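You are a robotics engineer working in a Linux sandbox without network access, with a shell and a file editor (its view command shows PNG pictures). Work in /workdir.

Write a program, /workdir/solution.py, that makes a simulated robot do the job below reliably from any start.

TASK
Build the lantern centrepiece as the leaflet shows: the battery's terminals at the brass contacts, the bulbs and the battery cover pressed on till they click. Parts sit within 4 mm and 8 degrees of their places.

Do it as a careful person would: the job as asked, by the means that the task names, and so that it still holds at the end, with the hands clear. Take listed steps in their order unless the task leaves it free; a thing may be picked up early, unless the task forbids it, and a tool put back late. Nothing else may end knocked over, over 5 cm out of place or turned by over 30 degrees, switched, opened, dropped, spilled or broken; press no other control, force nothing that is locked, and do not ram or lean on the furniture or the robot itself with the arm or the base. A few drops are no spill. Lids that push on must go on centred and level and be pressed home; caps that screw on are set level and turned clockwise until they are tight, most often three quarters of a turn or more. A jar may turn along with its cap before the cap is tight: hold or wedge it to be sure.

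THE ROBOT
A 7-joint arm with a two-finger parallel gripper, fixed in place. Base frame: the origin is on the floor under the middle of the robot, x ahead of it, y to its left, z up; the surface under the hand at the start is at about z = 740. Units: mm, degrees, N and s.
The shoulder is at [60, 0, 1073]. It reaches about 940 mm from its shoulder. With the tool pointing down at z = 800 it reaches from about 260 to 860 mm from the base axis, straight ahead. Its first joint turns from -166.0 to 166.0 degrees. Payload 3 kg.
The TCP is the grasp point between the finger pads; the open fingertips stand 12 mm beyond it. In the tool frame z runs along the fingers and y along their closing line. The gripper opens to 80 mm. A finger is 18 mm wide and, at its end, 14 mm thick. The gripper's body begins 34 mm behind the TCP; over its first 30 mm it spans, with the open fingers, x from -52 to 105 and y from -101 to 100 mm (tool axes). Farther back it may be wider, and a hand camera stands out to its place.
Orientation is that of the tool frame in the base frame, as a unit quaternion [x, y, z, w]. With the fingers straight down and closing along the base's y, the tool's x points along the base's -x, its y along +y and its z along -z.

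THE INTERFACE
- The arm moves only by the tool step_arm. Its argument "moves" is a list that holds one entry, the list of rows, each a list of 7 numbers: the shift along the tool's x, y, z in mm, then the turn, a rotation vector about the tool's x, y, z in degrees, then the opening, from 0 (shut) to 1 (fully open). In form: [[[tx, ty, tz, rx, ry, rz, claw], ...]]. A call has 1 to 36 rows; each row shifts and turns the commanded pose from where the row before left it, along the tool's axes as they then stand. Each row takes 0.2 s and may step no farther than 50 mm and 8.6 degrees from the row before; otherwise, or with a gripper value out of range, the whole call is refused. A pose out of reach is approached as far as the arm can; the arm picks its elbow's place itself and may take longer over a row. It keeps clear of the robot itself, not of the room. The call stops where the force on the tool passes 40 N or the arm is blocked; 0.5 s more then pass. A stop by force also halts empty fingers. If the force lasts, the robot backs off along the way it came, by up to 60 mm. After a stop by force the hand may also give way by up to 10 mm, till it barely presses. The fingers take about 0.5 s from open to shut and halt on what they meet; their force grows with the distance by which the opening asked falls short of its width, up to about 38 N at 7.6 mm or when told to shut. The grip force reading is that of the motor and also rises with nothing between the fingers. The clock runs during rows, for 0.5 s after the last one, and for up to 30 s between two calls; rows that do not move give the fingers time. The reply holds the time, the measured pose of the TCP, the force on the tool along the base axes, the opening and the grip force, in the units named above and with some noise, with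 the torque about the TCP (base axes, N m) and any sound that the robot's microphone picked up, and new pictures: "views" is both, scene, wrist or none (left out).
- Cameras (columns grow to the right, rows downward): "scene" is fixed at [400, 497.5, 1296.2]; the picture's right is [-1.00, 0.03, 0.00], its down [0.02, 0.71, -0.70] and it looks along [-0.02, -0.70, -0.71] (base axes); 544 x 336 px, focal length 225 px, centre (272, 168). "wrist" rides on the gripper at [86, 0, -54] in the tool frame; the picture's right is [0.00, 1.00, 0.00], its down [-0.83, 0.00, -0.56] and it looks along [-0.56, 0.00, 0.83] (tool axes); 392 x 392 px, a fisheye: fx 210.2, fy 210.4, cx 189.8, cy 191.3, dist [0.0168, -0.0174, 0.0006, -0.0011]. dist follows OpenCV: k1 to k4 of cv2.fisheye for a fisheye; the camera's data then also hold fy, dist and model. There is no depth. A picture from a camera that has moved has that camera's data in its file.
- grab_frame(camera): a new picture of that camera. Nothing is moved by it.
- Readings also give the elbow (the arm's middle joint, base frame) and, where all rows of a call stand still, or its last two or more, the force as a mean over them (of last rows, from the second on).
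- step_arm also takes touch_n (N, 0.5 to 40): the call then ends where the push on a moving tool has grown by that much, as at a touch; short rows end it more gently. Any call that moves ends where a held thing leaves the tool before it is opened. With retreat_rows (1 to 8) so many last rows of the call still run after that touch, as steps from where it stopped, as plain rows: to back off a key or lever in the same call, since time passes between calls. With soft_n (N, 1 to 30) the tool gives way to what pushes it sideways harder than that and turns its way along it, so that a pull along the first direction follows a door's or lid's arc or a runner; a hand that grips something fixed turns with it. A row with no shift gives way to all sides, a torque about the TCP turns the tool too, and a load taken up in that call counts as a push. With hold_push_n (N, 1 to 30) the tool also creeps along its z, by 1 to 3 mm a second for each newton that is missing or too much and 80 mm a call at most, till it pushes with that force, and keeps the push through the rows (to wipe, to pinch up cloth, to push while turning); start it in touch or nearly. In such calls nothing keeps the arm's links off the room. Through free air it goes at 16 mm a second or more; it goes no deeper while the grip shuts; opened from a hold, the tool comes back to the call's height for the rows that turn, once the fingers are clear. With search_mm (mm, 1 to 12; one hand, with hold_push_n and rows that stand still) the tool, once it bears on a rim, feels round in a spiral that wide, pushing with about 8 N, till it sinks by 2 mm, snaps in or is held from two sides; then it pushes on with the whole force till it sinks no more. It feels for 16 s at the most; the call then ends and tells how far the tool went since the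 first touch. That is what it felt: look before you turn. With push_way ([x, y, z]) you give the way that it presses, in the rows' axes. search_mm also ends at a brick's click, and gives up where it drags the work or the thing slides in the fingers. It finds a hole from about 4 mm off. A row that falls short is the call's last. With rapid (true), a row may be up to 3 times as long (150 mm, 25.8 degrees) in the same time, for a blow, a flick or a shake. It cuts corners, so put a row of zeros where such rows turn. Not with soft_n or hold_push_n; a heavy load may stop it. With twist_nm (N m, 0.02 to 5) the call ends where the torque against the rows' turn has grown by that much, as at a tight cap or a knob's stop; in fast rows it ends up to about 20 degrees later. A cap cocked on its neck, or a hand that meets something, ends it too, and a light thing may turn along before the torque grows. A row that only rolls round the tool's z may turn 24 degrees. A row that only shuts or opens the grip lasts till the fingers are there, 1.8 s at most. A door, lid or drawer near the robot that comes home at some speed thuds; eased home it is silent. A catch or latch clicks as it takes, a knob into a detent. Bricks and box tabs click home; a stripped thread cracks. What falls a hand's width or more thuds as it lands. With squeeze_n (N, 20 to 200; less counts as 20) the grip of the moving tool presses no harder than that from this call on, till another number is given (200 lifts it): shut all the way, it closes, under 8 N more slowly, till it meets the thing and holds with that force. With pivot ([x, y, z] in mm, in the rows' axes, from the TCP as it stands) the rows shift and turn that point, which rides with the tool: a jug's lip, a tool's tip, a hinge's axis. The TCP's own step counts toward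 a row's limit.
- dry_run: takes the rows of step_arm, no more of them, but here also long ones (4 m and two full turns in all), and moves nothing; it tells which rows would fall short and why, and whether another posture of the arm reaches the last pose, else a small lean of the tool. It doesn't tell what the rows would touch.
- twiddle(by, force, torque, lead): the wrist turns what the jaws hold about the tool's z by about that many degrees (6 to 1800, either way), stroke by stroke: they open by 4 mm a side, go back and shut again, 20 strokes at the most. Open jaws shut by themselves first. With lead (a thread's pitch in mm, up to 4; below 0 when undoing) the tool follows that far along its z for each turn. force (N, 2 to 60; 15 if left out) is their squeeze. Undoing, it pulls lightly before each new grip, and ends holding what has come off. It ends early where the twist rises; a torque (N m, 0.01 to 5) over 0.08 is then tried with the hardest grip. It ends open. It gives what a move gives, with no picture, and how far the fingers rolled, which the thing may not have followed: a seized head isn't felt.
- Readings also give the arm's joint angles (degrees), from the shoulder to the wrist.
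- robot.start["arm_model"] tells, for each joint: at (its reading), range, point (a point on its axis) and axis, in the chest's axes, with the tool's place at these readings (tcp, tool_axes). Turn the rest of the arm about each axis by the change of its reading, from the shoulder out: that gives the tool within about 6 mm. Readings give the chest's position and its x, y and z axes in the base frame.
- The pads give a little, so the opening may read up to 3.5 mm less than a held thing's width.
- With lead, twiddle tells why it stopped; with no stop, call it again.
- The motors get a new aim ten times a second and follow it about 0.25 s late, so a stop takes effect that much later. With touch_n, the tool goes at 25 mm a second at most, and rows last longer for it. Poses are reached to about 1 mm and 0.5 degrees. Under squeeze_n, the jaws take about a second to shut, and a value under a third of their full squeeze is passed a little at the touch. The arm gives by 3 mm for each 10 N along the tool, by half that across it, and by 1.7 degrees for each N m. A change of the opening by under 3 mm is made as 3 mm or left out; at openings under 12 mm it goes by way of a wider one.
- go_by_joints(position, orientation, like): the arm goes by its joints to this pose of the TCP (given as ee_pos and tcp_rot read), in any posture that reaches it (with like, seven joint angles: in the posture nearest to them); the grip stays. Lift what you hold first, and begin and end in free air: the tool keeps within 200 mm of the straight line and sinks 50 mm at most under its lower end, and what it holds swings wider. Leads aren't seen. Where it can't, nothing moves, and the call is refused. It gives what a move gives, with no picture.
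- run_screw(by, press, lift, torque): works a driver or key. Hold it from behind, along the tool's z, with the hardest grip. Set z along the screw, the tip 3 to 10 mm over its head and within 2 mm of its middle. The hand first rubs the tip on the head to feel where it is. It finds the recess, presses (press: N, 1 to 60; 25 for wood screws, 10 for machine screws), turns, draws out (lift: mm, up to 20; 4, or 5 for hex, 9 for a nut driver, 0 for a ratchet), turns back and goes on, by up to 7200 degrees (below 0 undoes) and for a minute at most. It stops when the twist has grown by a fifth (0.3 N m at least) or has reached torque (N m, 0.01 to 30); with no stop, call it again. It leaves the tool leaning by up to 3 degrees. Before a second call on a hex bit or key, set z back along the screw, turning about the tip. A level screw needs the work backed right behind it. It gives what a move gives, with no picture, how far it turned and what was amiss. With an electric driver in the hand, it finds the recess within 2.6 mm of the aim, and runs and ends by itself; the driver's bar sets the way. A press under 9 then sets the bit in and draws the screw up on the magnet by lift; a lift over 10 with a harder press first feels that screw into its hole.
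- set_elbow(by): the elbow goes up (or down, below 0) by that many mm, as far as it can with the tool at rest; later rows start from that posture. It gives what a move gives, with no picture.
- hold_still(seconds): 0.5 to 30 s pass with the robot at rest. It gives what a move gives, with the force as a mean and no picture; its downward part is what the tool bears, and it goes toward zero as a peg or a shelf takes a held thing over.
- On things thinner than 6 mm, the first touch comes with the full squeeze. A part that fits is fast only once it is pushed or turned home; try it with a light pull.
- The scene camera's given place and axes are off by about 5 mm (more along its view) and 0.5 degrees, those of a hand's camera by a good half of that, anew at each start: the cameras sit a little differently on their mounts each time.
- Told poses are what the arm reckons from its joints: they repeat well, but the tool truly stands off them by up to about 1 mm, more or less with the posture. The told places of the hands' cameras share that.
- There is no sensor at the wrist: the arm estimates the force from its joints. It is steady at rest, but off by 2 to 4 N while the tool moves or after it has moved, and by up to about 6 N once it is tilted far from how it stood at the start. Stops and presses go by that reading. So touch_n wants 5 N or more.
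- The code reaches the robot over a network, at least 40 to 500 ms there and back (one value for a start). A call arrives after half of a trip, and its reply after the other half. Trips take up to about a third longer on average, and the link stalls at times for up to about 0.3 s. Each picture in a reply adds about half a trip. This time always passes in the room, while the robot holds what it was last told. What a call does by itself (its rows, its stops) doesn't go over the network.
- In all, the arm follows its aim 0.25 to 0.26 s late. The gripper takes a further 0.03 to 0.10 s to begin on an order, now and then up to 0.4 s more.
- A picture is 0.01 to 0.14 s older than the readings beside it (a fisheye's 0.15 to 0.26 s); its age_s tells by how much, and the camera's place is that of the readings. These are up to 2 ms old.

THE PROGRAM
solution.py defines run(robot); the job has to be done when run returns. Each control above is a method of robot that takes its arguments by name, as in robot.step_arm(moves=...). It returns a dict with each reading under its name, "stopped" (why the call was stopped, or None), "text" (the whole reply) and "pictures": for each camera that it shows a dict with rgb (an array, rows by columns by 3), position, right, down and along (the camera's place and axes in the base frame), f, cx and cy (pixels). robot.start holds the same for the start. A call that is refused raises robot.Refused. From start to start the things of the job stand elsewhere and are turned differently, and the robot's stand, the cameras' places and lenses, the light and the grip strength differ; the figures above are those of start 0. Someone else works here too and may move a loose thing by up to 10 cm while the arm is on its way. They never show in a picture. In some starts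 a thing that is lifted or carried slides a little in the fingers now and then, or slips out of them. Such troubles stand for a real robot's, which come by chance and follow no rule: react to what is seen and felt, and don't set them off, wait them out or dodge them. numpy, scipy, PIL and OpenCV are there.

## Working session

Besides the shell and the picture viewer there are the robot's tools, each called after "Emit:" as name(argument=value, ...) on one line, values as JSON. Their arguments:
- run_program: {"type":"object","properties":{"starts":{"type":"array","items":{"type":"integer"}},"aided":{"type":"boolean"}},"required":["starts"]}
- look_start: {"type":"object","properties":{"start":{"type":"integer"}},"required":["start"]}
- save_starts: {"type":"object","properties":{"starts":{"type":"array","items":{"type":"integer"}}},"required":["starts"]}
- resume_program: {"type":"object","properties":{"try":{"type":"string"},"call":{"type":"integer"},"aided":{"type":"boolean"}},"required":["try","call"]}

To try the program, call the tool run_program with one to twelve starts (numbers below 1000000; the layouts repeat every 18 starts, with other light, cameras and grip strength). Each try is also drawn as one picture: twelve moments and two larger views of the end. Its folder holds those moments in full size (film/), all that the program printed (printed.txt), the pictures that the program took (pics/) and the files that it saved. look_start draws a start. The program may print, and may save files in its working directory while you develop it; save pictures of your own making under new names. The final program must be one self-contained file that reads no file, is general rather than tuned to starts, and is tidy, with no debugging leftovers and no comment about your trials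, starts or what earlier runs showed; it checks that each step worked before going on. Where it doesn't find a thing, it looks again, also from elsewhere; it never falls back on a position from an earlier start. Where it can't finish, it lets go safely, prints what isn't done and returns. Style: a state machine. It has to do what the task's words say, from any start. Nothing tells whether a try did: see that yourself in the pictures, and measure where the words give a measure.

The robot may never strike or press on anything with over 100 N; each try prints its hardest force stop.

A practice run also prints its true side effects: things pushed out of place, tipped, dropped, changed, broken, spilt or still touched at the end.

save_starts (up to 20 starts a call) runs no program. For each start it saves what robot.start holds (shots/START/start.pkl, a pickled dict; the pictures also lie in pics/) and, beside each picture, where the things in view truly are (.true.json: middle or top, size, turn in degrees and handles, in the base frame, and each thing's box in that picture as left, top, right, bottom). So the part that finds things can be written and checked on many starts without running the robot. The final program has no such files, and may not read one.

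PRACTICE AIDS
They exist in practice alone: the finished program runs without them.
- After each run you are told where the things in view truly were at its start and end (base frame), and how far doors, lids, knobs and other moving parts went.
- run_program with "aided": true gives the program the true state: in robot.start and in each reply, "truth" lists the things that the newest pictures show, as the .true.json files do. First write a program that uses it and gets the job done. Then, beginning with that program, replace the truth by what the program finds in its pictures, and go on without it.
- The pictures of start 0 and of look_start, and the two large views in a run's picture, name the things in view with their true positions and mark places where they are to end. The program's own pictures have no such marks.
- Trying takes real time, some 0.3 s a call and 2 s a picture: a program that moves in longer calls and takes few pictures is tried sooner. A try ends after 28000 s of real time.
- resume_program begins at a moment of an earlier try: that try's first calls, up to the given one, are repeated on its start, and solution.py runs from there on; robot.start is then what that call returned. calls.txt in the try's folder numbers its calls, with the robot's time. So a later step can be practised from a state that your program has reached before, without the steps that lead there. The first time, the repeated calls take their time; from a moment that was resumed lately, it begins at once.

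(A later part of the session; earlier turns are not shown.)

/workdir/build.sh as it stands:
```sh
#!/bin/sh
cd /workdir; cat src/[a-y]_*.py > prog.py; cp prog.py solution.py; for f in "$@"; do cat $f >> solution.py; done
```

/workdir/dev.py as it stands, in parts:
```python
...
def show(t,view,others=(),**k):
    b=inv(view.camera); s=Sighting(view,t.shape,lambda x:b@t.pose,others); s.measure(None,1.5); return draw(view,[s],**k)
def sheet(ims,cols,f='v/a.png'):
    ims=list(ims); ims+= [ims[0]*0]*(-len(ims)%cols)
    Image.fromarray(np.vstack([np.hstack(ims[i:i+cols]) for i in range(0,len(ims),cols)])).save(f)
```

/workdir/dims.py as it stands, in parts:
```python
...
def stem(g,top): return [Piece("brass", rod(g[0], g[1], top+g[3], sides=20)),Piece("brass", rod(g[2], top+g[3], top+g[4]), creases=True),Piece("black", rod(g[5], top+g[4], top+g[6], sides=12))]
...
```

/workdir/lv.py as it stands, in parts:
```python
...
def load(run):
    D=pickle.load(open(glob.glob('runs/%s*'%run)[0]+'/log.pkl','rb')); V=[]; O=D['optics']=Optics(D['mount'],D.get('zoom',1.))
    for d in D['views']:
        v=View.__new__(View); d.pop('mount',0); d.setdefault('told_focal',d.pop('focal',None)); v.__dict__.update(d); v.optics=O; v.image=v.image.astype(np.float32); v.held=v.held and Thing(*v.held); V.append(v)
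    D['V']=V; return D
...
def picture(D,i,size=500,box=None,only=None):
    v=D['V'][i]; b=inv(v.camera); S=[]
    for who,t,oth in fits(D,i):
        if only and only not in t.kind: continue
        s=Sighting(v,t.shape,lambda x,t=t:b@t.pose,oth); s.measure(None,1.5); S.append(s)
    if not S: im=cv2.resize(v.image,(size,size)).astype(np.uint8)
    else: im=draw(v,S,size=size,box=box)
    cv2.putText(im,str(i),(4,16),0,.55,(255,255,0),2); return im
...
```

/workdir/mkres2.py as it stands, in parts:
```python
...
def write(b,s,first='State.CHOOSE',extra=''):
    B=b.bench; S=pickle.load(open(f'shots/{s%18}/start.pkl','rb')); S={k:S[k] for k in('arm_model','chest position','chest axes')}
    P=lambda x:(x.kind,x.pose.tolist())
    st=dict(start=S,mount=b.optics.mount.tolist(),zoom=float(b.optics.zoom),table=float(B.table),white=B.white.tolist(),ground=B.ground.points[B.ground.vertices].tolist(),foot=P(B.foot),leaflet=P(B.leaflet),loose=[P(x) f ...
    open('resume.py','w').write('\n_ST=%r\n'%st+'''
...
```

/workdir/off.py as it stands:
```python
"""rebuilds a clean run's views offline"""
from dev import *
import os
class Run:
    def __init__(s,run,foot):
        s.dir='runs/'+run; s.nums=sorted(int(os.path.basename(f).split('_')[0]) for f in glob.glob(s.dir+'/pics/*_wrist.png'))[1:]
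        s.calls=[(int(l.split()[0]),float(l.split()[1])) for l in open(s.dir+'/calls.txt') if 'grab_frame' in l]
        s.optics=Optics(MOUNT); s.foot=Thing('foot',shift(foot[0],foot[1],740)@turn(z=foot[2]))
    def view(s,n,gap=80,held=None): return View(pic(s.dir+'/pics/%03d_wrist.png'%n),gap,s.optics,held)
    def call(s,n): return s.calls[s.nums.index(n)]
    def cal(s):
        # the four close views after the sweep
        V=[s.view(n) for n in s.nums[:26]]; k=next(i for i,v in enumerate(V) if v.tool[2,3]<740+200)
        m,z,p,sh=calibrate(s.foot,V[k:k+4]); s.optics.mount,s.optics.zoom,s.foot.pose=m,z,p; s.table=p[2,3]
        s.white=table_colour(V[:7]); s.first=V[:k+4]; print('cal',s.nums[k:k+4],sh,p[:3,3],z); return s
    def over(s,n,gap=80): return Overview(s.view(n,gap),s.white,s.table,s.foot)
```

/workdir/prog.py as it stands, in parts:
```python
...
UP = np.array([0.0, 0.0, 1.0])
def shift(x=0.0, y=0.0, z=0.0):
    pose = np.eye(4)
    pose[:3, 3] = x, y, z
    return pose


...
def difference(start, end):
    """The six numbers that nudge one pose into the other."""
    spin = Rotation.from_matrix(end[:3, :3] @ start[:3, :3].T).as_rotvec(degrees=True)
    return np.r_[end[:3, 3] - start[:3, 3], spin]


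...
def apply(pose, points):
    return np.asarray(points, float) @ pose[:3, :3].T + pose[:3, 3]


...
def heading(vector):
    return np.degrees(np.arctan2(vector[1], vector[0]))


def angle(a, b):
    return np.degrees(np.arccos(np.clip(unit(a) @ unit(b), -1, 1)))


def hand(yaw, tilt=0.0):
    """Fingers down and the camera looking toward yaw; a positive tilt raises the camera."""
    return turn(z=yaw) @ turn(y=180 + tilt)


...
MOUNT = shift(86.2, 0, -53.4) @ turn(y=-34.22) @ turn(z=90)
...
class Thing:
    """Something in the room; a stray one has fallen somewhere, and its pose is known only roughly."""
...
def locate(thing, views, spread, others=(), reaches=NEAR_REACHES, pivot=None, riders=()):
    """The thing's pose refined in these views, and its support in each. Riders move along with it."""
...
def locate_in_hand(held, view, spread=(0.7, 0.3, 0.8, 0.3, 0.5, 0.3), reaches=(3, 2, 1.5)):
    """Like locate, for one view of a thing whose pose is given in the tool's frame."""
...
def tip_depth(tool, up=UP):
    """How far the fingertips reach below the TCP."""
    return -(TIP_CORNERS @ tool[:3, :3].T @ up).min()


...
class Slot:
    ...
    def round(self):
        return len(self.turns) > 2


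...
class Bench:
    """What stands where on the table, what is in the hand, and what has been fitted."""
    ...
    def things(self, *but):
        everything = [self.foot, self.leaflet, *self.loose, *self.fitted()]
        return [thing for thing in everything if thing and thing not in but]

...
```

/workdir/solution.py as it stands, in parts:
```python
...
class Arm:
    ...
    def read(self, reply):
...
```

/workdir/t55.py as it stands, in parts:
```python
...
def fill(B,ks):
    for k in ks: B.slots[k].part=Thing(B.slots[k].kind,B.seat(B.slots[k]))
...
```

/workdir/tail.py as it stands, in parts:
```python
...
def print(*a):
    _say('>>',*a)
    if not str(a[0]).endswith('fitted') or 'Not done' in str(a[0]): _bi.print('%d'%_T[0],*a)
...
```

```bash
cd /workdir && export OMP_NUM_THREADS=1 OPENBLAS_NUM_THREADS=1 && cat > t73.py <<'EOF'
from t55 import *
R=Run('036_start225',(467,41,-115)).cal(); print(difference(MOUNT,R.optics.mount))
B=Bench(); B.foot=R.foot; B.table=R.table; fill(B,range(7)); sl=B.slots[7]; st=sl.stem.part
tool=hand(0,-53); tool=shift(z=1.8+tip_depth(tool))@tool; h=Thing('bulb',inv(tool))
Fi=inv(B.foot.pose); ims=[]
for n in [n for n in R.nums if 360<n<500]:
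    v=R.view(n,15,h); p,s=locate_in_hand(h,v); p2,s2=locate_in_hand(h,v,(2,1,2,3,8,3),(5,3,2,1.5))
    w=Fi@v.tool@p; w2=Fi@v.tool@p2
    if abs(w[0,3]+140)>20: print(n,'hold',difference(h.pose,p).round(1),'%.2f'%s,'free',difference(h.pose,p2).round(1),'%.2f'%s2); continue
    q,sh=locate(st,[v],(2,2,.5,.5,.5,0),B.things(st),pivot=st.pose[:3,3]); top=apply(Fi@q,[0,0,50])
    print(n,'hold',difference(h.pose,p).round(1),'%.2f'%s,'free',difference(h.pose,p2).round(1),'%.2f'%s2,'base',w[:3,3].round(1),w2[:3,3].round(1),'pin',top.round(1),sh.round(2),'y',(Fi@v.tool)[:2,1].round(2))
    if n in(372,394,484): ims+=[show(Thing('bulb',v.tool@p),v),show(Thing(st.kind,q),v,B.things(st))]
sheet(ims,4)
EOF
python t73.py
```

```text
cal [68, 72, 76, 80] 0.9322018101625541 [468.22  40.9  740.08] 1.0018857311657876
[ 0.53  0.92 -4.31 -0.12 -0.05 -0.04]
366 hold [ 0.4  0.   0.6 -0.  -0.   0. ] 0.33 free [ 0.6  0.3  0.6  0.5  2.6 -0.9] 0.40
369 hold [ 0.3  0.   0.3  0.  -0.  -0. ] 0.29 free [-0.   0.4  1.4  0.3 -1.9 -0.5] 0.57 base [-146.5   38.   108.6] [-145.5   37.6  108.3] pin [-140.4   30.6   57.9] [0.77] y [0.71 0.71]
372 hold [ 0.4  0.   0.6 -0.  -0.   0. ] 0.36 free [-0.1 -0.5  1.5 -0.3 -1.2  0.4] 0.47 base [-146.7   36.4   75.6] [-146.3   35.3   75.5] pin [-140.2   30.4   58. ] [0.73] y [0.71 0.71]
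379 hold [ 0.2 -0.   0.5 -0.  -0.   0. ] 0.30 free [-0.6  0.5  2.   0.2 -4.5 -0.3] 0.54 base [-146.7   36.1   76.2] [-145.1   35.2   76. ] pin [-141.    31.3   57.8] [0.78] y [0.71 0.71]
387 hold [ 0.1 -0.   0.1  0.   0.  -0. ] 0.22 free [-0.4  0.5  1.7  0.1 -4.  -0.2] 0.44 base [-148.6   37.8   76.4] [-147.1   37.1   75.9] pin [-140.3   30.7   58.2] [0.76] y [0.71 0.7 ]
394 hold [ 0.1 -0.   0.3 -0.   0.   0. ] 0.36 free [ 0.3  0.1 -0.2 -0.6  2.1  0.8] 0.41 base [-146.3   36.    76.4] [-146.7   36.4   76.5] pin [-140.8   30.8   58.1] [0.75] y [0.71 0.7 ]
401 hold [ 0.2  0.   0.2 -0.   0.   0. ] 0.43 free [ 0.3  0.3  0.2  0.2  0.4 -0.3] 0.48 base [-145.8   38.1   76.2] [-145.7   38.4   76.2] pin [-140.9   30.6   58. ] [0.8] y [0.71 0.7 ]
408 hold [ 0.2  0.   0.4 -0.   0.   0. ] 0.41 free [-0.3  0.4  1.   0.2 -0.6 -0.4] 0.51 base [-147.9   36.4   75.9] [-147.1   36.1   76. ] pin [-140.4   30.2   58. ] [0.76] y [0.7  0.71]
416 hold [ 0.2 -0.   0.4 -0.  -0.   0. ] 0.39 free [-0.1  0.4  0.6  0.3 -3.  -0.4] 0.48 base [-149.3   39.6   75.6] [-148.8   39.6   75.7] pin [-140.2   30.4   58. ] [0.79] y [0.71 0.7 ]
423 hold [ 0.1  0.   0.3  0.   0.  -0. ] 0.47 free [-0.4  0.3  0.8  0.3  2.  -0.5] 0.58 base [-144.3   34.5   76.9] [-143.6   34.2   77. ] pin [-140.9   30.9   58.1] [0.77] y [0.7  0.71]
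430 hold [ 0.1 -0.   0.3 -0.  -0.   0. ] 0.42 free [-0.8  0.3  1.2  0.2 -1.4 -0.4] 0.53 base [-146.7   39.7   76.7] [-145.5   39.    76.9] pin [-140.3   30.5   58.1] [0.81] y [0.71 0.71]
438 hold [ 0.1 -0.   0.3 -0.  -0.   0. ] 0.37 free [-0.7 -0.3  1.1 -0.6 -1.2  0.8] 0.46 base [-144.3   36.7   76.2] [-143.7   35.8   76.4] pin [-141.1   31.3   57.7] [0.75] y [0.71 0.71]
445 hold [ 0.1 -0.   0.3 -0.  -0.   0. ] 0.38 free [-1.1  0.1  1.5  0.2 -2.1 -0.4] 0.45 base [-149.    36.5   76. ] [-147.7   35.5   76.2] pin [-140.4   30.5   57.9] [0.77] y [0.71 0.71]
452 hold [ 0.1  0.   0.3 -0.  -0.  -0. ] 0.34 free [-0.8  0.2  1.3  0.5 -0.9 -0.8] 0.46 base [-147.    34.7   76. ] [-145.9   33.9   76.1] pin [-141.    30.7   57.9] [0.68] y [0.71 0.71]
456 hold [ 0.1  0.   0.2 -0.  -0.   0. ] 0.38 free [-0.3  0.1  0.8 -0.1  2.1  0. ] 0.39
466 hold [-0.3 -0.  -0.5 -0.   0.   0. ] 0.10 free [-0.7  0.1 -0.9 -0.1 -0.6  0.1] 0.15
469 hold [ 0.4 -0.   0.7 -0.   0.   0. ] 0.10 free [ 1.1 -0.1  1.2 -0.2  0.4  0.3] 0.15
477 hold [ 0.3  0.   0.5 -0.  -0.   0. ] 0.09 free [ 0.3  0.1  2.3  0.5  3.  -0.7] 0.57
481 hold [ 0.  -0.1  0.3  0.  -0.  -0. ] 0.37 free [-0.8 -0.1  2.8 -0.1 -7.5  0.2] 0.49 base [-142.    38.7  110.2] [-141.3   36.2  109.3] pin [-140.6   30.8   57.7] [0.77] y [0.97 0.26]
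484 hold [ 0.  -0.1  0.2  0.   0.  -0. ] 0.30 free [ 0.1 -0.3  2.5 -0.5 -3.1  0.6] 0.58 base [-143.4   38.7   77.5] [-143.2   36.8   76. ] pin [-140.4   30.2   58.2] [0.66] y [0.97 0.25]
491 hold [ 0.  -0.1  0.2 -0.   0.   0. ] 0.33 free [ 0.8 -0.5  1.7 -0.5 -3.1  0.6] 0.47 base [-142.9   39.9   77.3] [-143.1   39.1   75.8] pin [-140.    30.7   57.9] [0.65] y [0.97 0.26]
498 hold [ 0.1 -0.   0.1  0.   0.  -0. ] 0.27 free [ 0.5 -0.2  2.1 -0.1 -3.4  0.1] 0.53 base [-143.8   40.6   77.6] [-143.5   39.3   76.1] pin [-140.4   30.1   58.1] [0.69] y [0.97 0.25]
```

View /workdir/v/a.png

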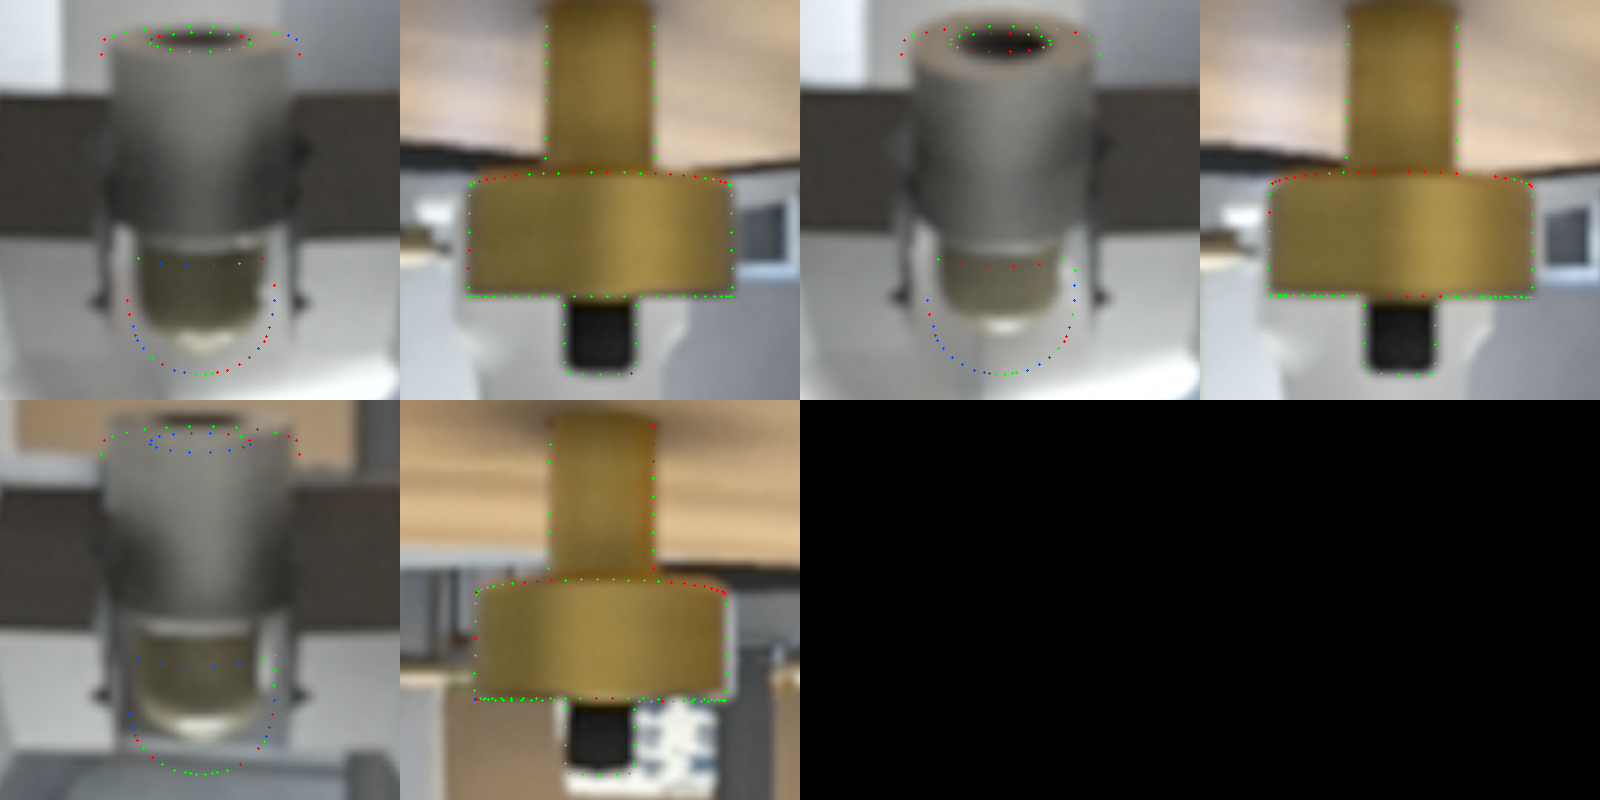

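```bash
cd /workdir && cp solution.py v/final_v7.py && ./build.sh tail.py && cat lg.sh lq.sh
```

```text
#!/bin/sh
# lg.sh RUN from to : log excerpt
awk -v a=$2 -v b=$3 '$1+0>=a && $1+0<=b' runs/$1/log.txt | sed -e 's/: the force on the tool changed by as much as was asked; the commanded pose now lies on the row.s line, as far along as the tool got \[\]//' -e 's/  */ /g' -e 's/-0\.00 /0 /g; s/ 0\.00/ 0/g; s/-0\.00\]/0]/' | cut -c1-${4:-170}
#!/bin/sh
# lq.sh RUN t0 t1 kind : short log
./lg.sh $1 $2 $3 1200 | grep -vE "loc |CHOOSE|APPROACH|RECOVER" | sed -E "/ map /{s/ map .*( $4\[[^]]*\]).* missing/ map\1 missing/; t; s/ map .* missing/ map missing/}" | cut -c1-${5:-150}
```

Emit:
run_program(starts=[225], aided=true)

```text
start 225: the program ran to its end; ended at 1042 s after 697 calls; force stops 0; side effects: none; picture: runs/037_start225/film.png
truly, at the start (base frame, mm): oak centrepiece foot middle [467.0, 41.0, 754.0], turned -115.0 degrees; short stem middle [645.0, 100.0, 769.0], turned -17.0 degrees; small white lantern middle [715.0, -272.0, 763.0], turned 109.0 degrees; medium stem middle [770.0, 164.0, 781.0], turned -29.0 degrees; small yellow lantern middle [480.0, -207.0, 763.0], turned -51.0 degrees; long stem middle [642.0, 450.0, 794.0], turned -3.0 degrees; small red lantern middle [733.0, -149.0, 763.0], turned -167.0 degrees; medium stem middle [718.0, 545.0, 781.0], turned 51.0 degrees; small yellow lantern middle [863.0, -209.0, 763.0], turned 139.0 degrees; short stem middle [667.0, 285.0, 769.0], turned 23.0 degrees; small white lantern middle [716.0, -363.0, 763.0], turned -170.0 degrees; block battery middle [782.0, 23.0, 748.0], turned 178.0 degrees; lantern bulb middle [472.0, 325.0, 748.0], turned 107.0 degrees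; lantern bulb middle [601.0, 395.0, 748.0], turned -3.0 degrees; lantern bulb middle [551.0, 530.0, 748.0], turned 108.0 degrees; lantern bulb middle [639.0, 354.0, 748.0], turned -143.0 degrees
truly, at the end (base frame, mm): oak centrepiece foot middle [467.0, 41.0, 754.0], turned -115.0 degrees; short stem middle [435.0, -99.0, 777.0], turned -62.0 degrees; small white lantern middle [556.0, 154.0, 821.0], turned 127.0 degrees; medium stem middle [525.0, 91.0, 789.0], turned -33.0 degrees; small yellow lantern middle [525.0, 91.0, 846.0], turned -2.0 degrees; long stem middle [495.0, 28.0, 802.0], turned -33.0 degrees; small red lantern middle [495.0, 27.0, 871.0], turned -150.0 degrees; medium stem middle [465.0, -35.0, 789.0], turned -154.0 degrees; small yellow lantern middle [466.0, -34.0, 846.0], turned -115.0 degrees; short stem middle [555.0, 154.0, 777.0], turned 13.0 degrees; small white lantern middle [435.0, -100.0, 821.0], turned -133.0 degrees; battery cover middle [447.0, 51.0, 776.0], turned 64.0 degrees
128 the cover is not where it was seen
204 the cover has slid in the fingers
801 the white lantern has slid in the fingers
851 the white lantern has slid in the fingers
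902 the yellow lantern has slid in the fingers
1004 the red lantern has slid in the fingers
1041 The centrepiece is built.
```

```bash
cd /workdir && export OMP_NUM_THREADS=1 OPENBLAS_NUM_THREADS=1 && ./lg.sh 037_start225 480 640 | grep -v found_again; grep -E "sag|hold .*lantern" runs/037_start225/log.txt | cut -c1-140; cat t41.py; python t41.py 037
```

```text
 482.2 loc approach bulb [66, 67] [0.53 0.34 -0.05 0 0 1.09] sup [0.58 0.63]
 482.2 GRASP call 247 bulb
 493.4 hold bulb [68] [-0.07 0.04 -0.16 0 -0.02 -0.01] sup 0.68 gap 15.1
 493.4 CARRY call 254 bulb
 500.4 hold bulb [69] [0.00 -0.01 0.15 0.01 -0.01 0] sup 0.69 gap 15.1
 500.4 loc follow_foot foot [69] [-0.43 0.43 -0.04 0 0 0.08] sup [0.64]
 500.4 loc follow_foot foot [69] [-0.66 0.33 -0.05 0 0 0.12] sup [0.64]
 500.4 INSERT call 256 bulb
 500.4 loc target short stem [69] [0.18 0.12 0.04 0.03 0.03 0] sup [0.77]
 504.3 hold bulb [70] [0.01 -0.01 0.14 0 -0.01 0] sup 0.65 gap 15.1
 504.3 loc follow_foot foot [70] [-0.06 -0.33 -0.03 0 0 -0.03] sup [0.58]
 504.3 loc follow_foot foot [70] [-1.02 -1.37 -0.08 0 0 0.21] sup [0.59]
 504.3 loc target short stem [69, 70] [0.45 0.36 0.17 -0.10 0.02 0] sup [0.75 0.69]
 511.3 ! stopped in row 9 [565.2 157.6 815.6] F [-3.0 0.7 2.2] gap 15.1
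 518.6 ! None ['heard: snap'] [565.9 158.3 812.8] F [-3.7 0.7 14.2] gap 15.3
 524.1 CHECK call 272 bulb
 527.2 loc follow_foot foot [71] [-0.35 -0.03 0.08 0 0 0.05] sup [0.61]
 527.2 loc follow_foot foot [71] [-0.84 -0.45 -0.08 0 0 0.16] sup [0.61]
 527.2 loc standing_proud bulb [71] [0.10 0.01 0.92 0 0 0] sup [0.51]
 527.2 loc standing_proud bulb [71] [-0.01 -0.06 -1.25 0 0 0] sup [0.34]
 527.2 loc standing_proud bulb [71] [0.09 -0.09 -0.15 0 0 0] sup [0.25]
 527.2 >> bulb fitted
 527.2 CHOOSE call 274 bulb
 527.2 plan bulb [615 306 748] cost 7 tilt 40 
 527.2 APPROACH call 274 bulb
 541.5 loc approach bulb [72, 73] [0.45 -0.21 0 0 0 -1.05] sup [0.70 0.70]
 541.5 GRASP call 279 bulb
 553.2 hold bulb [74] [0.28 -0.03 0.31 0 0.01 0.01] sup 0.61 gap 15.1
 553.2 CARRY call 286 bulb
 561.8 hold bulb [75] [0.18 -0.03 0 0 0 0.01] sup 0.59 gap 15.1
 561.8 loc follow_foot foot [75] [0.71 -0.25 -0.56 0 0 -0.08] sup [0.66]
 561.8 loc follow_foot foot [75] [0.98 -0.95 -0.21 0 0 -0.33] sup [0.66]
 561.8 INSERT call 289 bulb
 561.8 loc target short stem [75] [-0.38 -0.21 -0.14 0.10 -0.13 0] sup [0.72]
 565.6 hold bulb [76] [0.32 -0.04 0.23 0 0.01 0.01] sup 0.60 gap 15.1
 565.6 loc follow_foot foot [76] [0.25 -0.30 -0.30 0 0 -0.08] sup [0.61]
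 565.6 loc follow_foot foot [76] [0.41 -1.85 -0.14 0 0 -0.33] sup [0.66]
 565.6 loc target short stem [75, 76] [-0.42 -0.06 -0.15 0.10 -0.10 0] sup [0.74 0.57]
 572.3 ! stopped in row 8 [434.0 -107.6 816.1] F [-3.5 2.4 1.9] gap 15.1
 577.2 ! None ['heard: snap'] [434.3 -108.5 814.4] F [-0.3 1.5 13.9] gap 15.1
 582.7 CHECK call 303 bulb
 585.7 loc follow_foot foot [77] [0.29 0.04 -0.13 0 0 -0.06] sup [0.65]
 585.7 loc follow_foot foot [77] [1.06 0.98 -0.20 0 0 -0.29] sup [0.68]
 585.7 loc standing_proud bulb [77] [-0.38 -0.22 0.78 0 0 0] sup [0.72]
 585.7 loc standing_proud bulb [77] [-0.36 0.12 -1.12 0 0 0] sup [0.36]
 585.7 loc standing_proud bulb [77] [-0.13 -0.02 0.03 0 0 0] sup [0.24]
 585.7 >> bulb fitted
 585.7 CHOOSE call 305 bulb
 585.7 plan bulb [602 398 748] cost 7 tilt 31 
 585.7 APPROACH call 305 bulb
 600.4 loc approach bulb [78, 79] [0.87 0.14 0.03 0 0 -0.40] sup [0.60 0.80]
 600.4 GRASP call 312 bulb
 611.9 hold bulb [80] [0.35 -0.12 0.27 0.01 0 0.02] sup 0.77 gap 15.3
 611.9 CARRY call 319 bulb
 620.0 hold bulb [81] [0.57 0 0.83 0.01 0.05 -0.01] sup 0.65 gap 14.8
 620.0 INSERT call 321 bulb
 620.0 loc target medium stem [81] [0.10 0.69 0.09 -0.05 -0.05 0] sup [0.69]
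 623.4 hold bulb [82] [0.76 0.01 1.12 0 0.06 0] sup 0.51 gap 14.6
 623.4 loc follow_foot foot [82] [0.28 0.64 -0.25 0 0 0.11] sup [0.63]
 623.4 loc follow_foot foot [82] [0.46 0.54 -0.24 0 0 0.40] sup [0.64]
 623.4 loc target medium stem [81, 82] [0.05 0.14 0.09 0.07 -0.16 0] sup [0.70 0.63]
 630.2 ! stopped in row 8 [535.5 89.8 840.7] F [-3.2 2.0 4.1] gap 14.6
 636.3 ! None ['heard: snap'] [535.7 89.8 839.4] F [-3.9 0.1 15.6] gap 14.6
 204.1    sag cover 32 [-0.6 -0.1 9.4 0.1 0.0 -0.0] sup 0.54
 795.9    hold white lantern [100] [-0.13 -0.02 -0.67 -0.01 0.07 0.00] sup 0.47 gap 50.1
 801.5    hold white lantern [101] [-0.03 -0.01 -0.60 0.00 0.08 0.00] sup 0.51 gap 50.1
 801.5    sag white lantern 101 [-0.6 -0.0 1.1 -0.0 0.0 -0.0] sup 0.77
 804.9    hold white lantern [102] [-0.11 -0.02 -0.20 -0.00 0.02 -0.00] sup 0.71 gap 50.1
 808.5    hold white lantern [103] [-0.14 -0.03 -0.07 -0.01 -0.01 -0.00] sup 0.72 gap 50.1
 844.1    hold white lantern [107] [-0.17 0.02 -0.91 -0.01 0.11 -0.00] sup 0.50 gap 50.1
 851.6    hold white lantern [108] [-0.11 0.01 -0.75 -0.01 0.09 0.00] sup 0.43 gap 50.0
 851.6    sag white lantern 108 [-0.6 0.0 1.0 0.0 0.1 -0.0] sup 0.66
 854.7    hold white lantern [109] [-0.13 0.01 -0.30 0.00 0.03 -0.00] sup 0.63 gap 50.0
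 858.3    hold white lantern [110] [-0.13 0.01 -0.30 0.00 0.03 -0.00] sup 0.67 gap 50.0
 892.3    hold yellow lantern [114] [-0.22 -0.01 -0.71 -0.00 0.10 -0.00] sup 0.50 gap 50.8
 899.0    hold yellow lantern [115] [-0.22 -0.02 -0.66 -0.02 0.07 -0.00] sup 0.50 gap 50.8
 902.6    hold yellow lantern [116] [-0.21 0.01 -0.70 -0.01 0.09 0.00] sup 0.47 gap 50.8
 902.6    sag yellow lantern 116 [-0.6 -0.0 1.0 -0.0 0.0 -0.0] sup 0.68
 907.3    hold yellow lantern [117] [-0.38 0.03 -0.42 0.01 0.01 -0.00] sup 0.61 gap 50.8
 911.0    hold yellow lantern [118] [-0.24 0.00 -0.30 0.01 -0.01 0.00] sup 0.67 gap 50.8
 946.9    hold yellow lantern [122] [-0.16 0.01 -0.22 0.00 0.01 0.00] sup 0.49 gap 50.5
 953.8    hold yellow lantern [123] [-0.40 0.00 -0.37 -0.00 0.00 -0.00] sup 0.28 gap 49.7
 957.3    hold yellow lantern [124] [-0.38 0.00 -0.35 -0.00 0.00 -0.00] sup 0.24 gap 49.7
 969.0    hold yellow lantern [125] [-0.40 -0.00 -0.38 -0.00 0.00 -0.00] sup 0.26 gap 49.7
1004.2    hold red lantern [129] [-0.11 -0.01 -0.69 0.01 0.10 0.00] sup 0.48 gap 51.1
1004.2    sag red lantern 129 [-0.7 0.0 1.1 0.0 0.0 0.0] sup 0.68
1009.8    hold red lantern [130] [-0.13 0.02 -0.25 0.00 0.02 -0.00] sup 0.57 gap 51.1
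1013.4    hold red lantern [131] [-0.15 -0.00 -0.25 -0.00 0.00 -0.00] sup 0.62 gap 51.1
"""checks aided runs against the logged truth"""
from dev import *
for run in sorted(sum([glob.glob('runs/%s*'%p) for p in sys.argv[1:]],[])):
    D=pickle.load(open(run+'/log.pkl','rb')); V=[v for v in D['views'] if v['truth']]
    if not V: print(run,'no truth'); continue
    foot=[t for v in V for t in v['truth'] if 'foot' in t['name']][-1]; F=shift(*foot['centre'][:2],740)@turn(z=foot['yaw'])
    last={}
    for v in V:
        for t in v['truth']:
            p=apply(inv(F),t['centre']); n=t['name']
            for k,h in enumerate(HOLES):
                if norm(p[:2]-h)<12 and p[2]>30 and ('stem' in n or 'lantern' in n):
                    kind='bulb' if 'bulb' in n else 'stem' if 'stem' in n else 'lantern'
                    last[kind,k]=(n,p,t)
            if 'battery' in n: last['cover' if 'cover' in n else 'battery']=(n,p,t)
    bad=[]; worst=[0,0]
    for k,h in enumerate(HOLES):
        s=[0,1,2,1,0][k]
        for kind,z,name in(('stem',[37,49,62][s],['short','medium','long'][s]),('bulb',73+25*s,'bulb'),('lantern',81+25*s,['white','yellow','red'][s])):
            if (kind,k) not in last: bad.append((kind,k,'unseen')); continue
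            n,p,t=last[kind,k]; e=norm(p-(*h,z)); worst=[max(worst[0],e),max(worst[1],t['tilt'])]
            if name not in n or e>3.2 or t['tilt']>5: bad.append((n,k,p.round(1).tolist(),t['tilt']))
    o=[]
    for kind in('battery','cover'):
        n,p,t=last.get(kind,(0,np.zeros(3),dict(yaw=0,tilt=-1))); o.append('%s %s yaw %d tilt %d'%(kind[:3],p.round().astype(int),(t['yaw']-foot['yaw']+180)%360-180,t['tilt']))
    print(run[5:],*o,'worst %.1f mm %d deg'%tuple(worst),bad or 'OK')
037_start225 bat [  0 -21  16] yaw 0 tilt 0 cov [ -1 -22  36] yaw 179 tilt 0 worst 2.5 mm 0 deg OK
```

```bash
cd /workdir && export OMP_NUM_THREADS=1 OPENBLAS_NUM_THREADS=1 && cp v/final_v7.py solution.py && python - <<'EOF'
s=open('t73.py').read()
s=s.replace("h=Thing('bulb',inv(tool))","L=pickle.load(open('runs/037_start225/log.pkl','rb')); h=Thing('bulb',[e for e in L['log'] if e[0]=='hold' and e[2]=='bulb'][0][3]); print(difference(MOUNT,L['mount']),L['zoom'],h.pose.round(2))")
open('t73.py','w').write(s)
EOF
python t73.py
```

```text
cal [68, 72, 76, 80] 0.9322018101625541 [468.22  40.9  740.08] 1.0018857311657876
[ 0.53  0.92 -4.31 -0.12 -0.05 -0.04]
[ 0.55  1.11 -4.42 -0.1  -0.02  0.06] 1.0025869039359927 [[-0.6  -0.   -0.8   7.04]
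 [-0.    1.   -0.   -0.  ]
 [ 0.8   0.   -0.6  16.79]
 [ 0.    0.    0.    1.  ]]
366 hold [-0.2  0.  -0.3  0.  -0.  -0. ] 0.68 free [-1.  -0.1  0.4  0.1 -2.3 -0. ] 0.72
369 hold [-0.1 -0.1 -0.   0.  -0.   0. ] 0.68 free [-0.6 -0.1  0.6  0.2 -1.2  0.1] 0.69 base [-140.1   31.5  109.6] [-139.6   30.9  109.7] pin [-140.4   30.6   57.9] [0.77] y [0.71 0.71]
372 hold [-0.1 -0.1 -0.   0.  -0.   0. ] 0.67 free [-0.6 -0.2  0.5  0.2 -0.7  0.1] 0.71 base [-140.4   30.    76.9] [-140.    29.4   77. ] pin [-140.2   30.4   58. ] [0.73] y [0.71 0.71]
379 hold [-0.1 -0.1 -0.1  0.  -0.   0. ] 0.66 free [-1.2 -0.1  0.9  0.1 -3.5  0.2] 0.72 base [-140.5   29.7   77.4] [-139.4   28.6   77.6] pin [-141.    31.3   57.8] [0.78] y [0.71 0.71]
387 hold [-0.1 -0.  -0.1 -0.  -0.   0. ] 0.63 free [-1.2 -0.   1.  -0.1 -3.5  0.2] 0.71 base [-142.2   31.3   77.3] [-141.1   30.2   77.5] pin [-140.3   30.7   58.2] [0.76] y [0.71 0.7 ]
394 hold [-0.1  0.  -0.1 -0.   0.  -0. ] 0.45 free [ 0.8  0.1 -1.8 -0.2  8.7  0.4] 0.72 base [-140.    29.6   77.3] [-141.3   31.1   77.6] pin [-140.8   30.8   58.1] [0.75] y [0.71 0.7 ]
401 hold [-0.2  0.  -0.2 -0.   0.   0. ] 0.62 free [-0.4  0.1 -0.4 -0.2  3.1  0.4] 0.72 base [-139.4   31.6   77.3] [-139.4   31.7   77.5] pin [-140.9   30.6   58. ] [0.8] y [0.71 0.7 ]
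408 hold [-0.3 -0.  -0.3  0.  -0.   0. ] 0.67 free [-0.7  0.1 -0.2 -0.2  1.5  0.4] 0.75 base [-141.6   30.2   77.3] [-141.3   30.    77.5] pin [-140.4   30.2   58. ] [0.76] y [0.7  0.71]
416 hold [-0.4 -0.  -0.4 -0.  -0.   0. ] 0.68 free [-1.1 -0.   0.2 -0.1 -1.1  0.3] 0.73 base [-143.1   33.2   77.1] [-142.5   32.6   77.3] pin [-140.2   30.4   58. ] [0.79] y [0.71 0.7 ]
423 hold [-0.4 -0.  -0.4  0.  -0.   0. ] 0.71 free [-0.8  0.1 -0.2 -0.2  1.   0.4] 0.72 base [-138.1   28.3   78.2] [-137.7   28.    78.4] pin [-140.9   30.9   58.1] [0.77] y [0.7  0.71]
430 hold [-0.5 -0.  -0.5  0.  -0.1  0. ] 0.70 free [-1.4 -0.   0.2 -0.  -0.9  0.1] 0.75 base [-140.4   33.4   78.2] [-139.7   32.7   78.5] pin [-140.3   30.5   58.1] [0.81] y [0.71 0.71]
438 hold [-0.5 -0.  -0.5  0.  -0.1  0. ] 0.69 free [-1.4 -0.   0.2 -0.  -1.1  0.1] 0.76 base [-138.    30.4   77.7] [-137.2   29.7   78. ] pin [-141.1   31.3   57.7] [0.75] y [0.71 0.71]
445 hold [-0.5 -0.  -0.4  0.  -0.   0. ] 0.69 free [-1.5 -0.   0.3 -0.  -1.1  0.3] 0.77 base [-142.7   30.2   77.4] [-141.8   29.3   77.7] pin [-140.4   30.5   57.9] [0.77] y [0.71 0.71]
452 hold [-0.5 -0.1 -0.6  0.  -0.1  0. ] 0.67 free [-1.4 -0.   0.1 -0.1 -1.9  0.3] 0.72 base [-140.8   28.4   77.5] [-140.    27.6   77.8] pin [-141.    30.7   57.9] [0.68] y [0.71 0.71]
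456 hold [-0.4 -0.  -0.8 -0.  -0.1  0. ] 0.70 free [-1.  -0.  -0.4  0.1 -3.   0. ] 0.78
466 hold [ 0.  0.  0. -0.  0. -0.] 0.04 free [ 1.2 -0.1  0.6 -0.   2.1  0.2] 0.09
469 hold [ 0.1  0.   0.2 -0.   0.  -0. ] 0.14 free [-0.   0.2  0.5 -0.1 -1.  -0.2] 0.14
477 hold [ 0.3 -0.   0.3  0.  -0.  -0. ] 0.60 free [ 0.3 -0.3  0.5  0.5 -2.3 -0.6] 0.70
481 hold [ 0.3 -0.   0.2  0.   0.  -0. ] 0.43 free [ 0.2 -0.3  1.  -0.1 -0.4  1.3] 0.66 base [-139.6   30.   110.5] [-139.6   29.3  110.1] pin [-140.6   30.8   57.7] [0.77] y [0.97 0.26]
484 hold [ 0.3 -0.1  0.2  0.   0.   0. ] 0.42 free [ 0.3 -0.5  0.8  0.1 -2.4  1.2] 0.71 base [-141.1   29.9   77.7] [-141.4   29.3   77.4] pin [-140.4   30.2   58.2] [0.66] y [0.97 0.25]
491 hold [ 0.3 -0.   0.2  0.   0.   0. ] 0.38 free [ 0.  -0.3  1.3  0.2  0.2  0.8] 0.64 base [-140.5   31.2   77.4] [-140.5   30.2   77. ] pin [-140.    30.7   57.9] [0.65] y [0.97 0.26]
498 hold [ 0.2 -0.   0.1  0.   0.  -0. ] 0.41 free [-0.3 -0.   1.6  0.1 -0.2 -0.1] 0.67 base [-141.4   31.8   77.9] [-141.1   30.4   77.5] pin [-140.4   30.1   58.1] [0.69] y [0.97 0.25]
```

View /workdir/v/a.png

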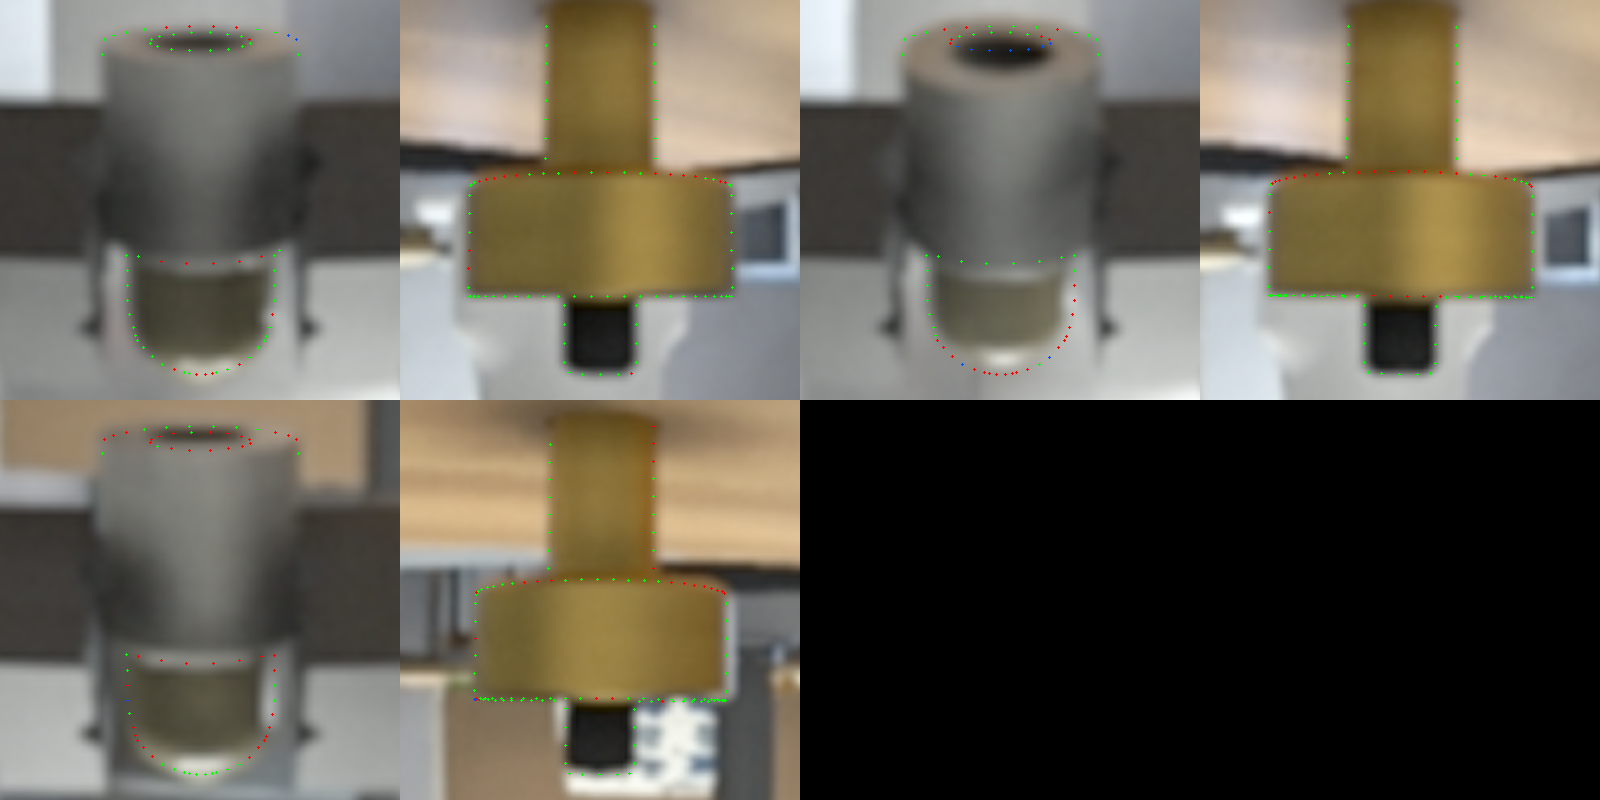

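```bash
cd /workdir && export OMP_NUM_THREADS=1 OPENBLAS_NUM_THREADS=1 && python - <<'EOF'
from dev import *
D=pickle.load(open('runs/037_start225/log.pkl','rb')); last=None
for v in D['views']:
    for t in v['truth'] or []:
        if 'cover' in t['name'] and v['t']<230:
            c=(tuple(np.round(t['centre'])),round(t['yaw']))
            if c!=last: print(round(v['t']),[float(x) for x in c[0]],c[1]); last=c
EOF
./lg.sh 037_start225 110 130 150 | tail -12
```

```text
9 [671.0, -3.0, 750.0] 84
204 [672.0, -2.0, 852.0] 84
210 [447.0, 50.0, 823.0] 65
214 [447.0, 50.0, 790.0] 64
 128.3 loc found_again battery [20] [0.34 -0.22 0 0 0 0.31] sup [0.82]
 128.3 >> the cover is not where it was seen
 128.3 SEARCH call 49 battery
```

```bash
cd /workdir && export OMP_NUM_THREADS=1 OPENBLAS_NUM_THREADS=1 && grep -E "cover" runs/037_start225/log.txt | sed -E 's/ map .*( cover\[[^]]*\]).*/ map\1/' | cut -c1-150 | head -24; python - <<'EOF'
from lv import *
D=load('037_start225')
for e in D['log']:
    if e[0]=='state' and e[1]<200:
        for k,p in e[3]:
            if k=='cover': print(round(e[1]),e[2],p[:3,3].round(1),round(heading(p[:3,0]),1),round(angle(p[:3,2],UP)))
ims=[]
for i in (20,25,26,27,30,31):
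    ims.append(picture(D,i,400,only='cover'))
sheet(ims,3)
EOF
```

```text
  90.2    map cover[672 -3 752]
 128.3 >> the cover is not where it was seen
 139.7    map cover[672 -3 752]
 181.6    plan cover [672 -3 752] cost 4 tilt -0 
 181.6 APPROACH call 79 cover
 188.1    loc found_again cover [30] [0.33 -0.06 -0.03 -0.00 -0.00 -0.11] sup [0.78]
 191.5    loc approach cover [30, 31] [0.08 0.16 -0.11 -0.00 -0.00 0.01] sup [0.78 0.71]
 191.5 GRASP call 85 cover
 204.1    hold cover [32] [-0.01 0.01 0.02 -0.00 -0.00 0.00] sup 0.01 gap 12.9
 204.1    sag cover 32 [-0.6 -0.1 9.4 0.1 0.0 -0.0] sup 0.54
 204.1 >> the cover has slid in the fingers
 204.1 CARRY call 92 cover
 210.1    hold cover [33] [-0.05 -0.11 -0.16 0.05 0.06 -0.03] sup 0.45 gap 12.9
 210.1 INSERT call 95 cover
 213.5    hold cover [34] [-0.04 -0.10 -0.11 0.05 0.05 -0.03] sup 0.41 gap 12.9
 230.0 CHECK call 109 cover
 233.1    loc standing_proud cover [35] [-0.02 0.08 -0.10 -0.00 -0.00 -0.08] sup [0.73]
 233.1    loc standing_proud cover [35] [-0.32 -0.39 -2.96 -0.00 0.00 -0.07] sup [0.71]
 233.1    loc standing_proud cover [35] [-0.61 -0.94 -2.46 0.00 -0.00 0.02] sup [0.20]
 233.1 >> cover fitted
 233.1 CHOOSE call 111 cover
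1041.1    loc standing_proud cover [133, 134, 135] [-0.24 -0.04 -0.72 -0.00 0.00 -0.07] sup [0.70 0.74 0.78]
1041.1    loc standing_proud cover [133, 134, 135] [-0.81 -0.01 -3.30 -0.00 0.00 -0.04] sup [0.74 0.78 0.77]
1041.1    loc standing_proud cover [133, 134, 135] [-1.47 -0.17 -5.71 -0.00 0.00 -0.07] sup [0.65 0.76 0.66]
90 calibrate [671.7  -3.  740. ] -95.8 0
90 choose [671.7  -3.  740. ] -95.8 0
128 approach [671.7  -3.  740. ] -95.8 0
140 search [671.9  -3.2 740. ] -95.7 0
140 choose [671.9  -3.2 740. ] -95.7 0
149 approach [671.9  -3.2 740. ] -95.7 0
160 grasp [671.9  -3.2 740. ] -95.7 0
166 carry [671.9  -3.2 740. ] -95.7 0
179 insert [671.9  -3.2 740. ] -95.7 0
182 check [671.9  -3.2 740. ] -95.7 0
182 choose [671.9  -3.2 740. ] -95.7 0
192 approach [672.3  -3.1 740. ] -95.8 0
```

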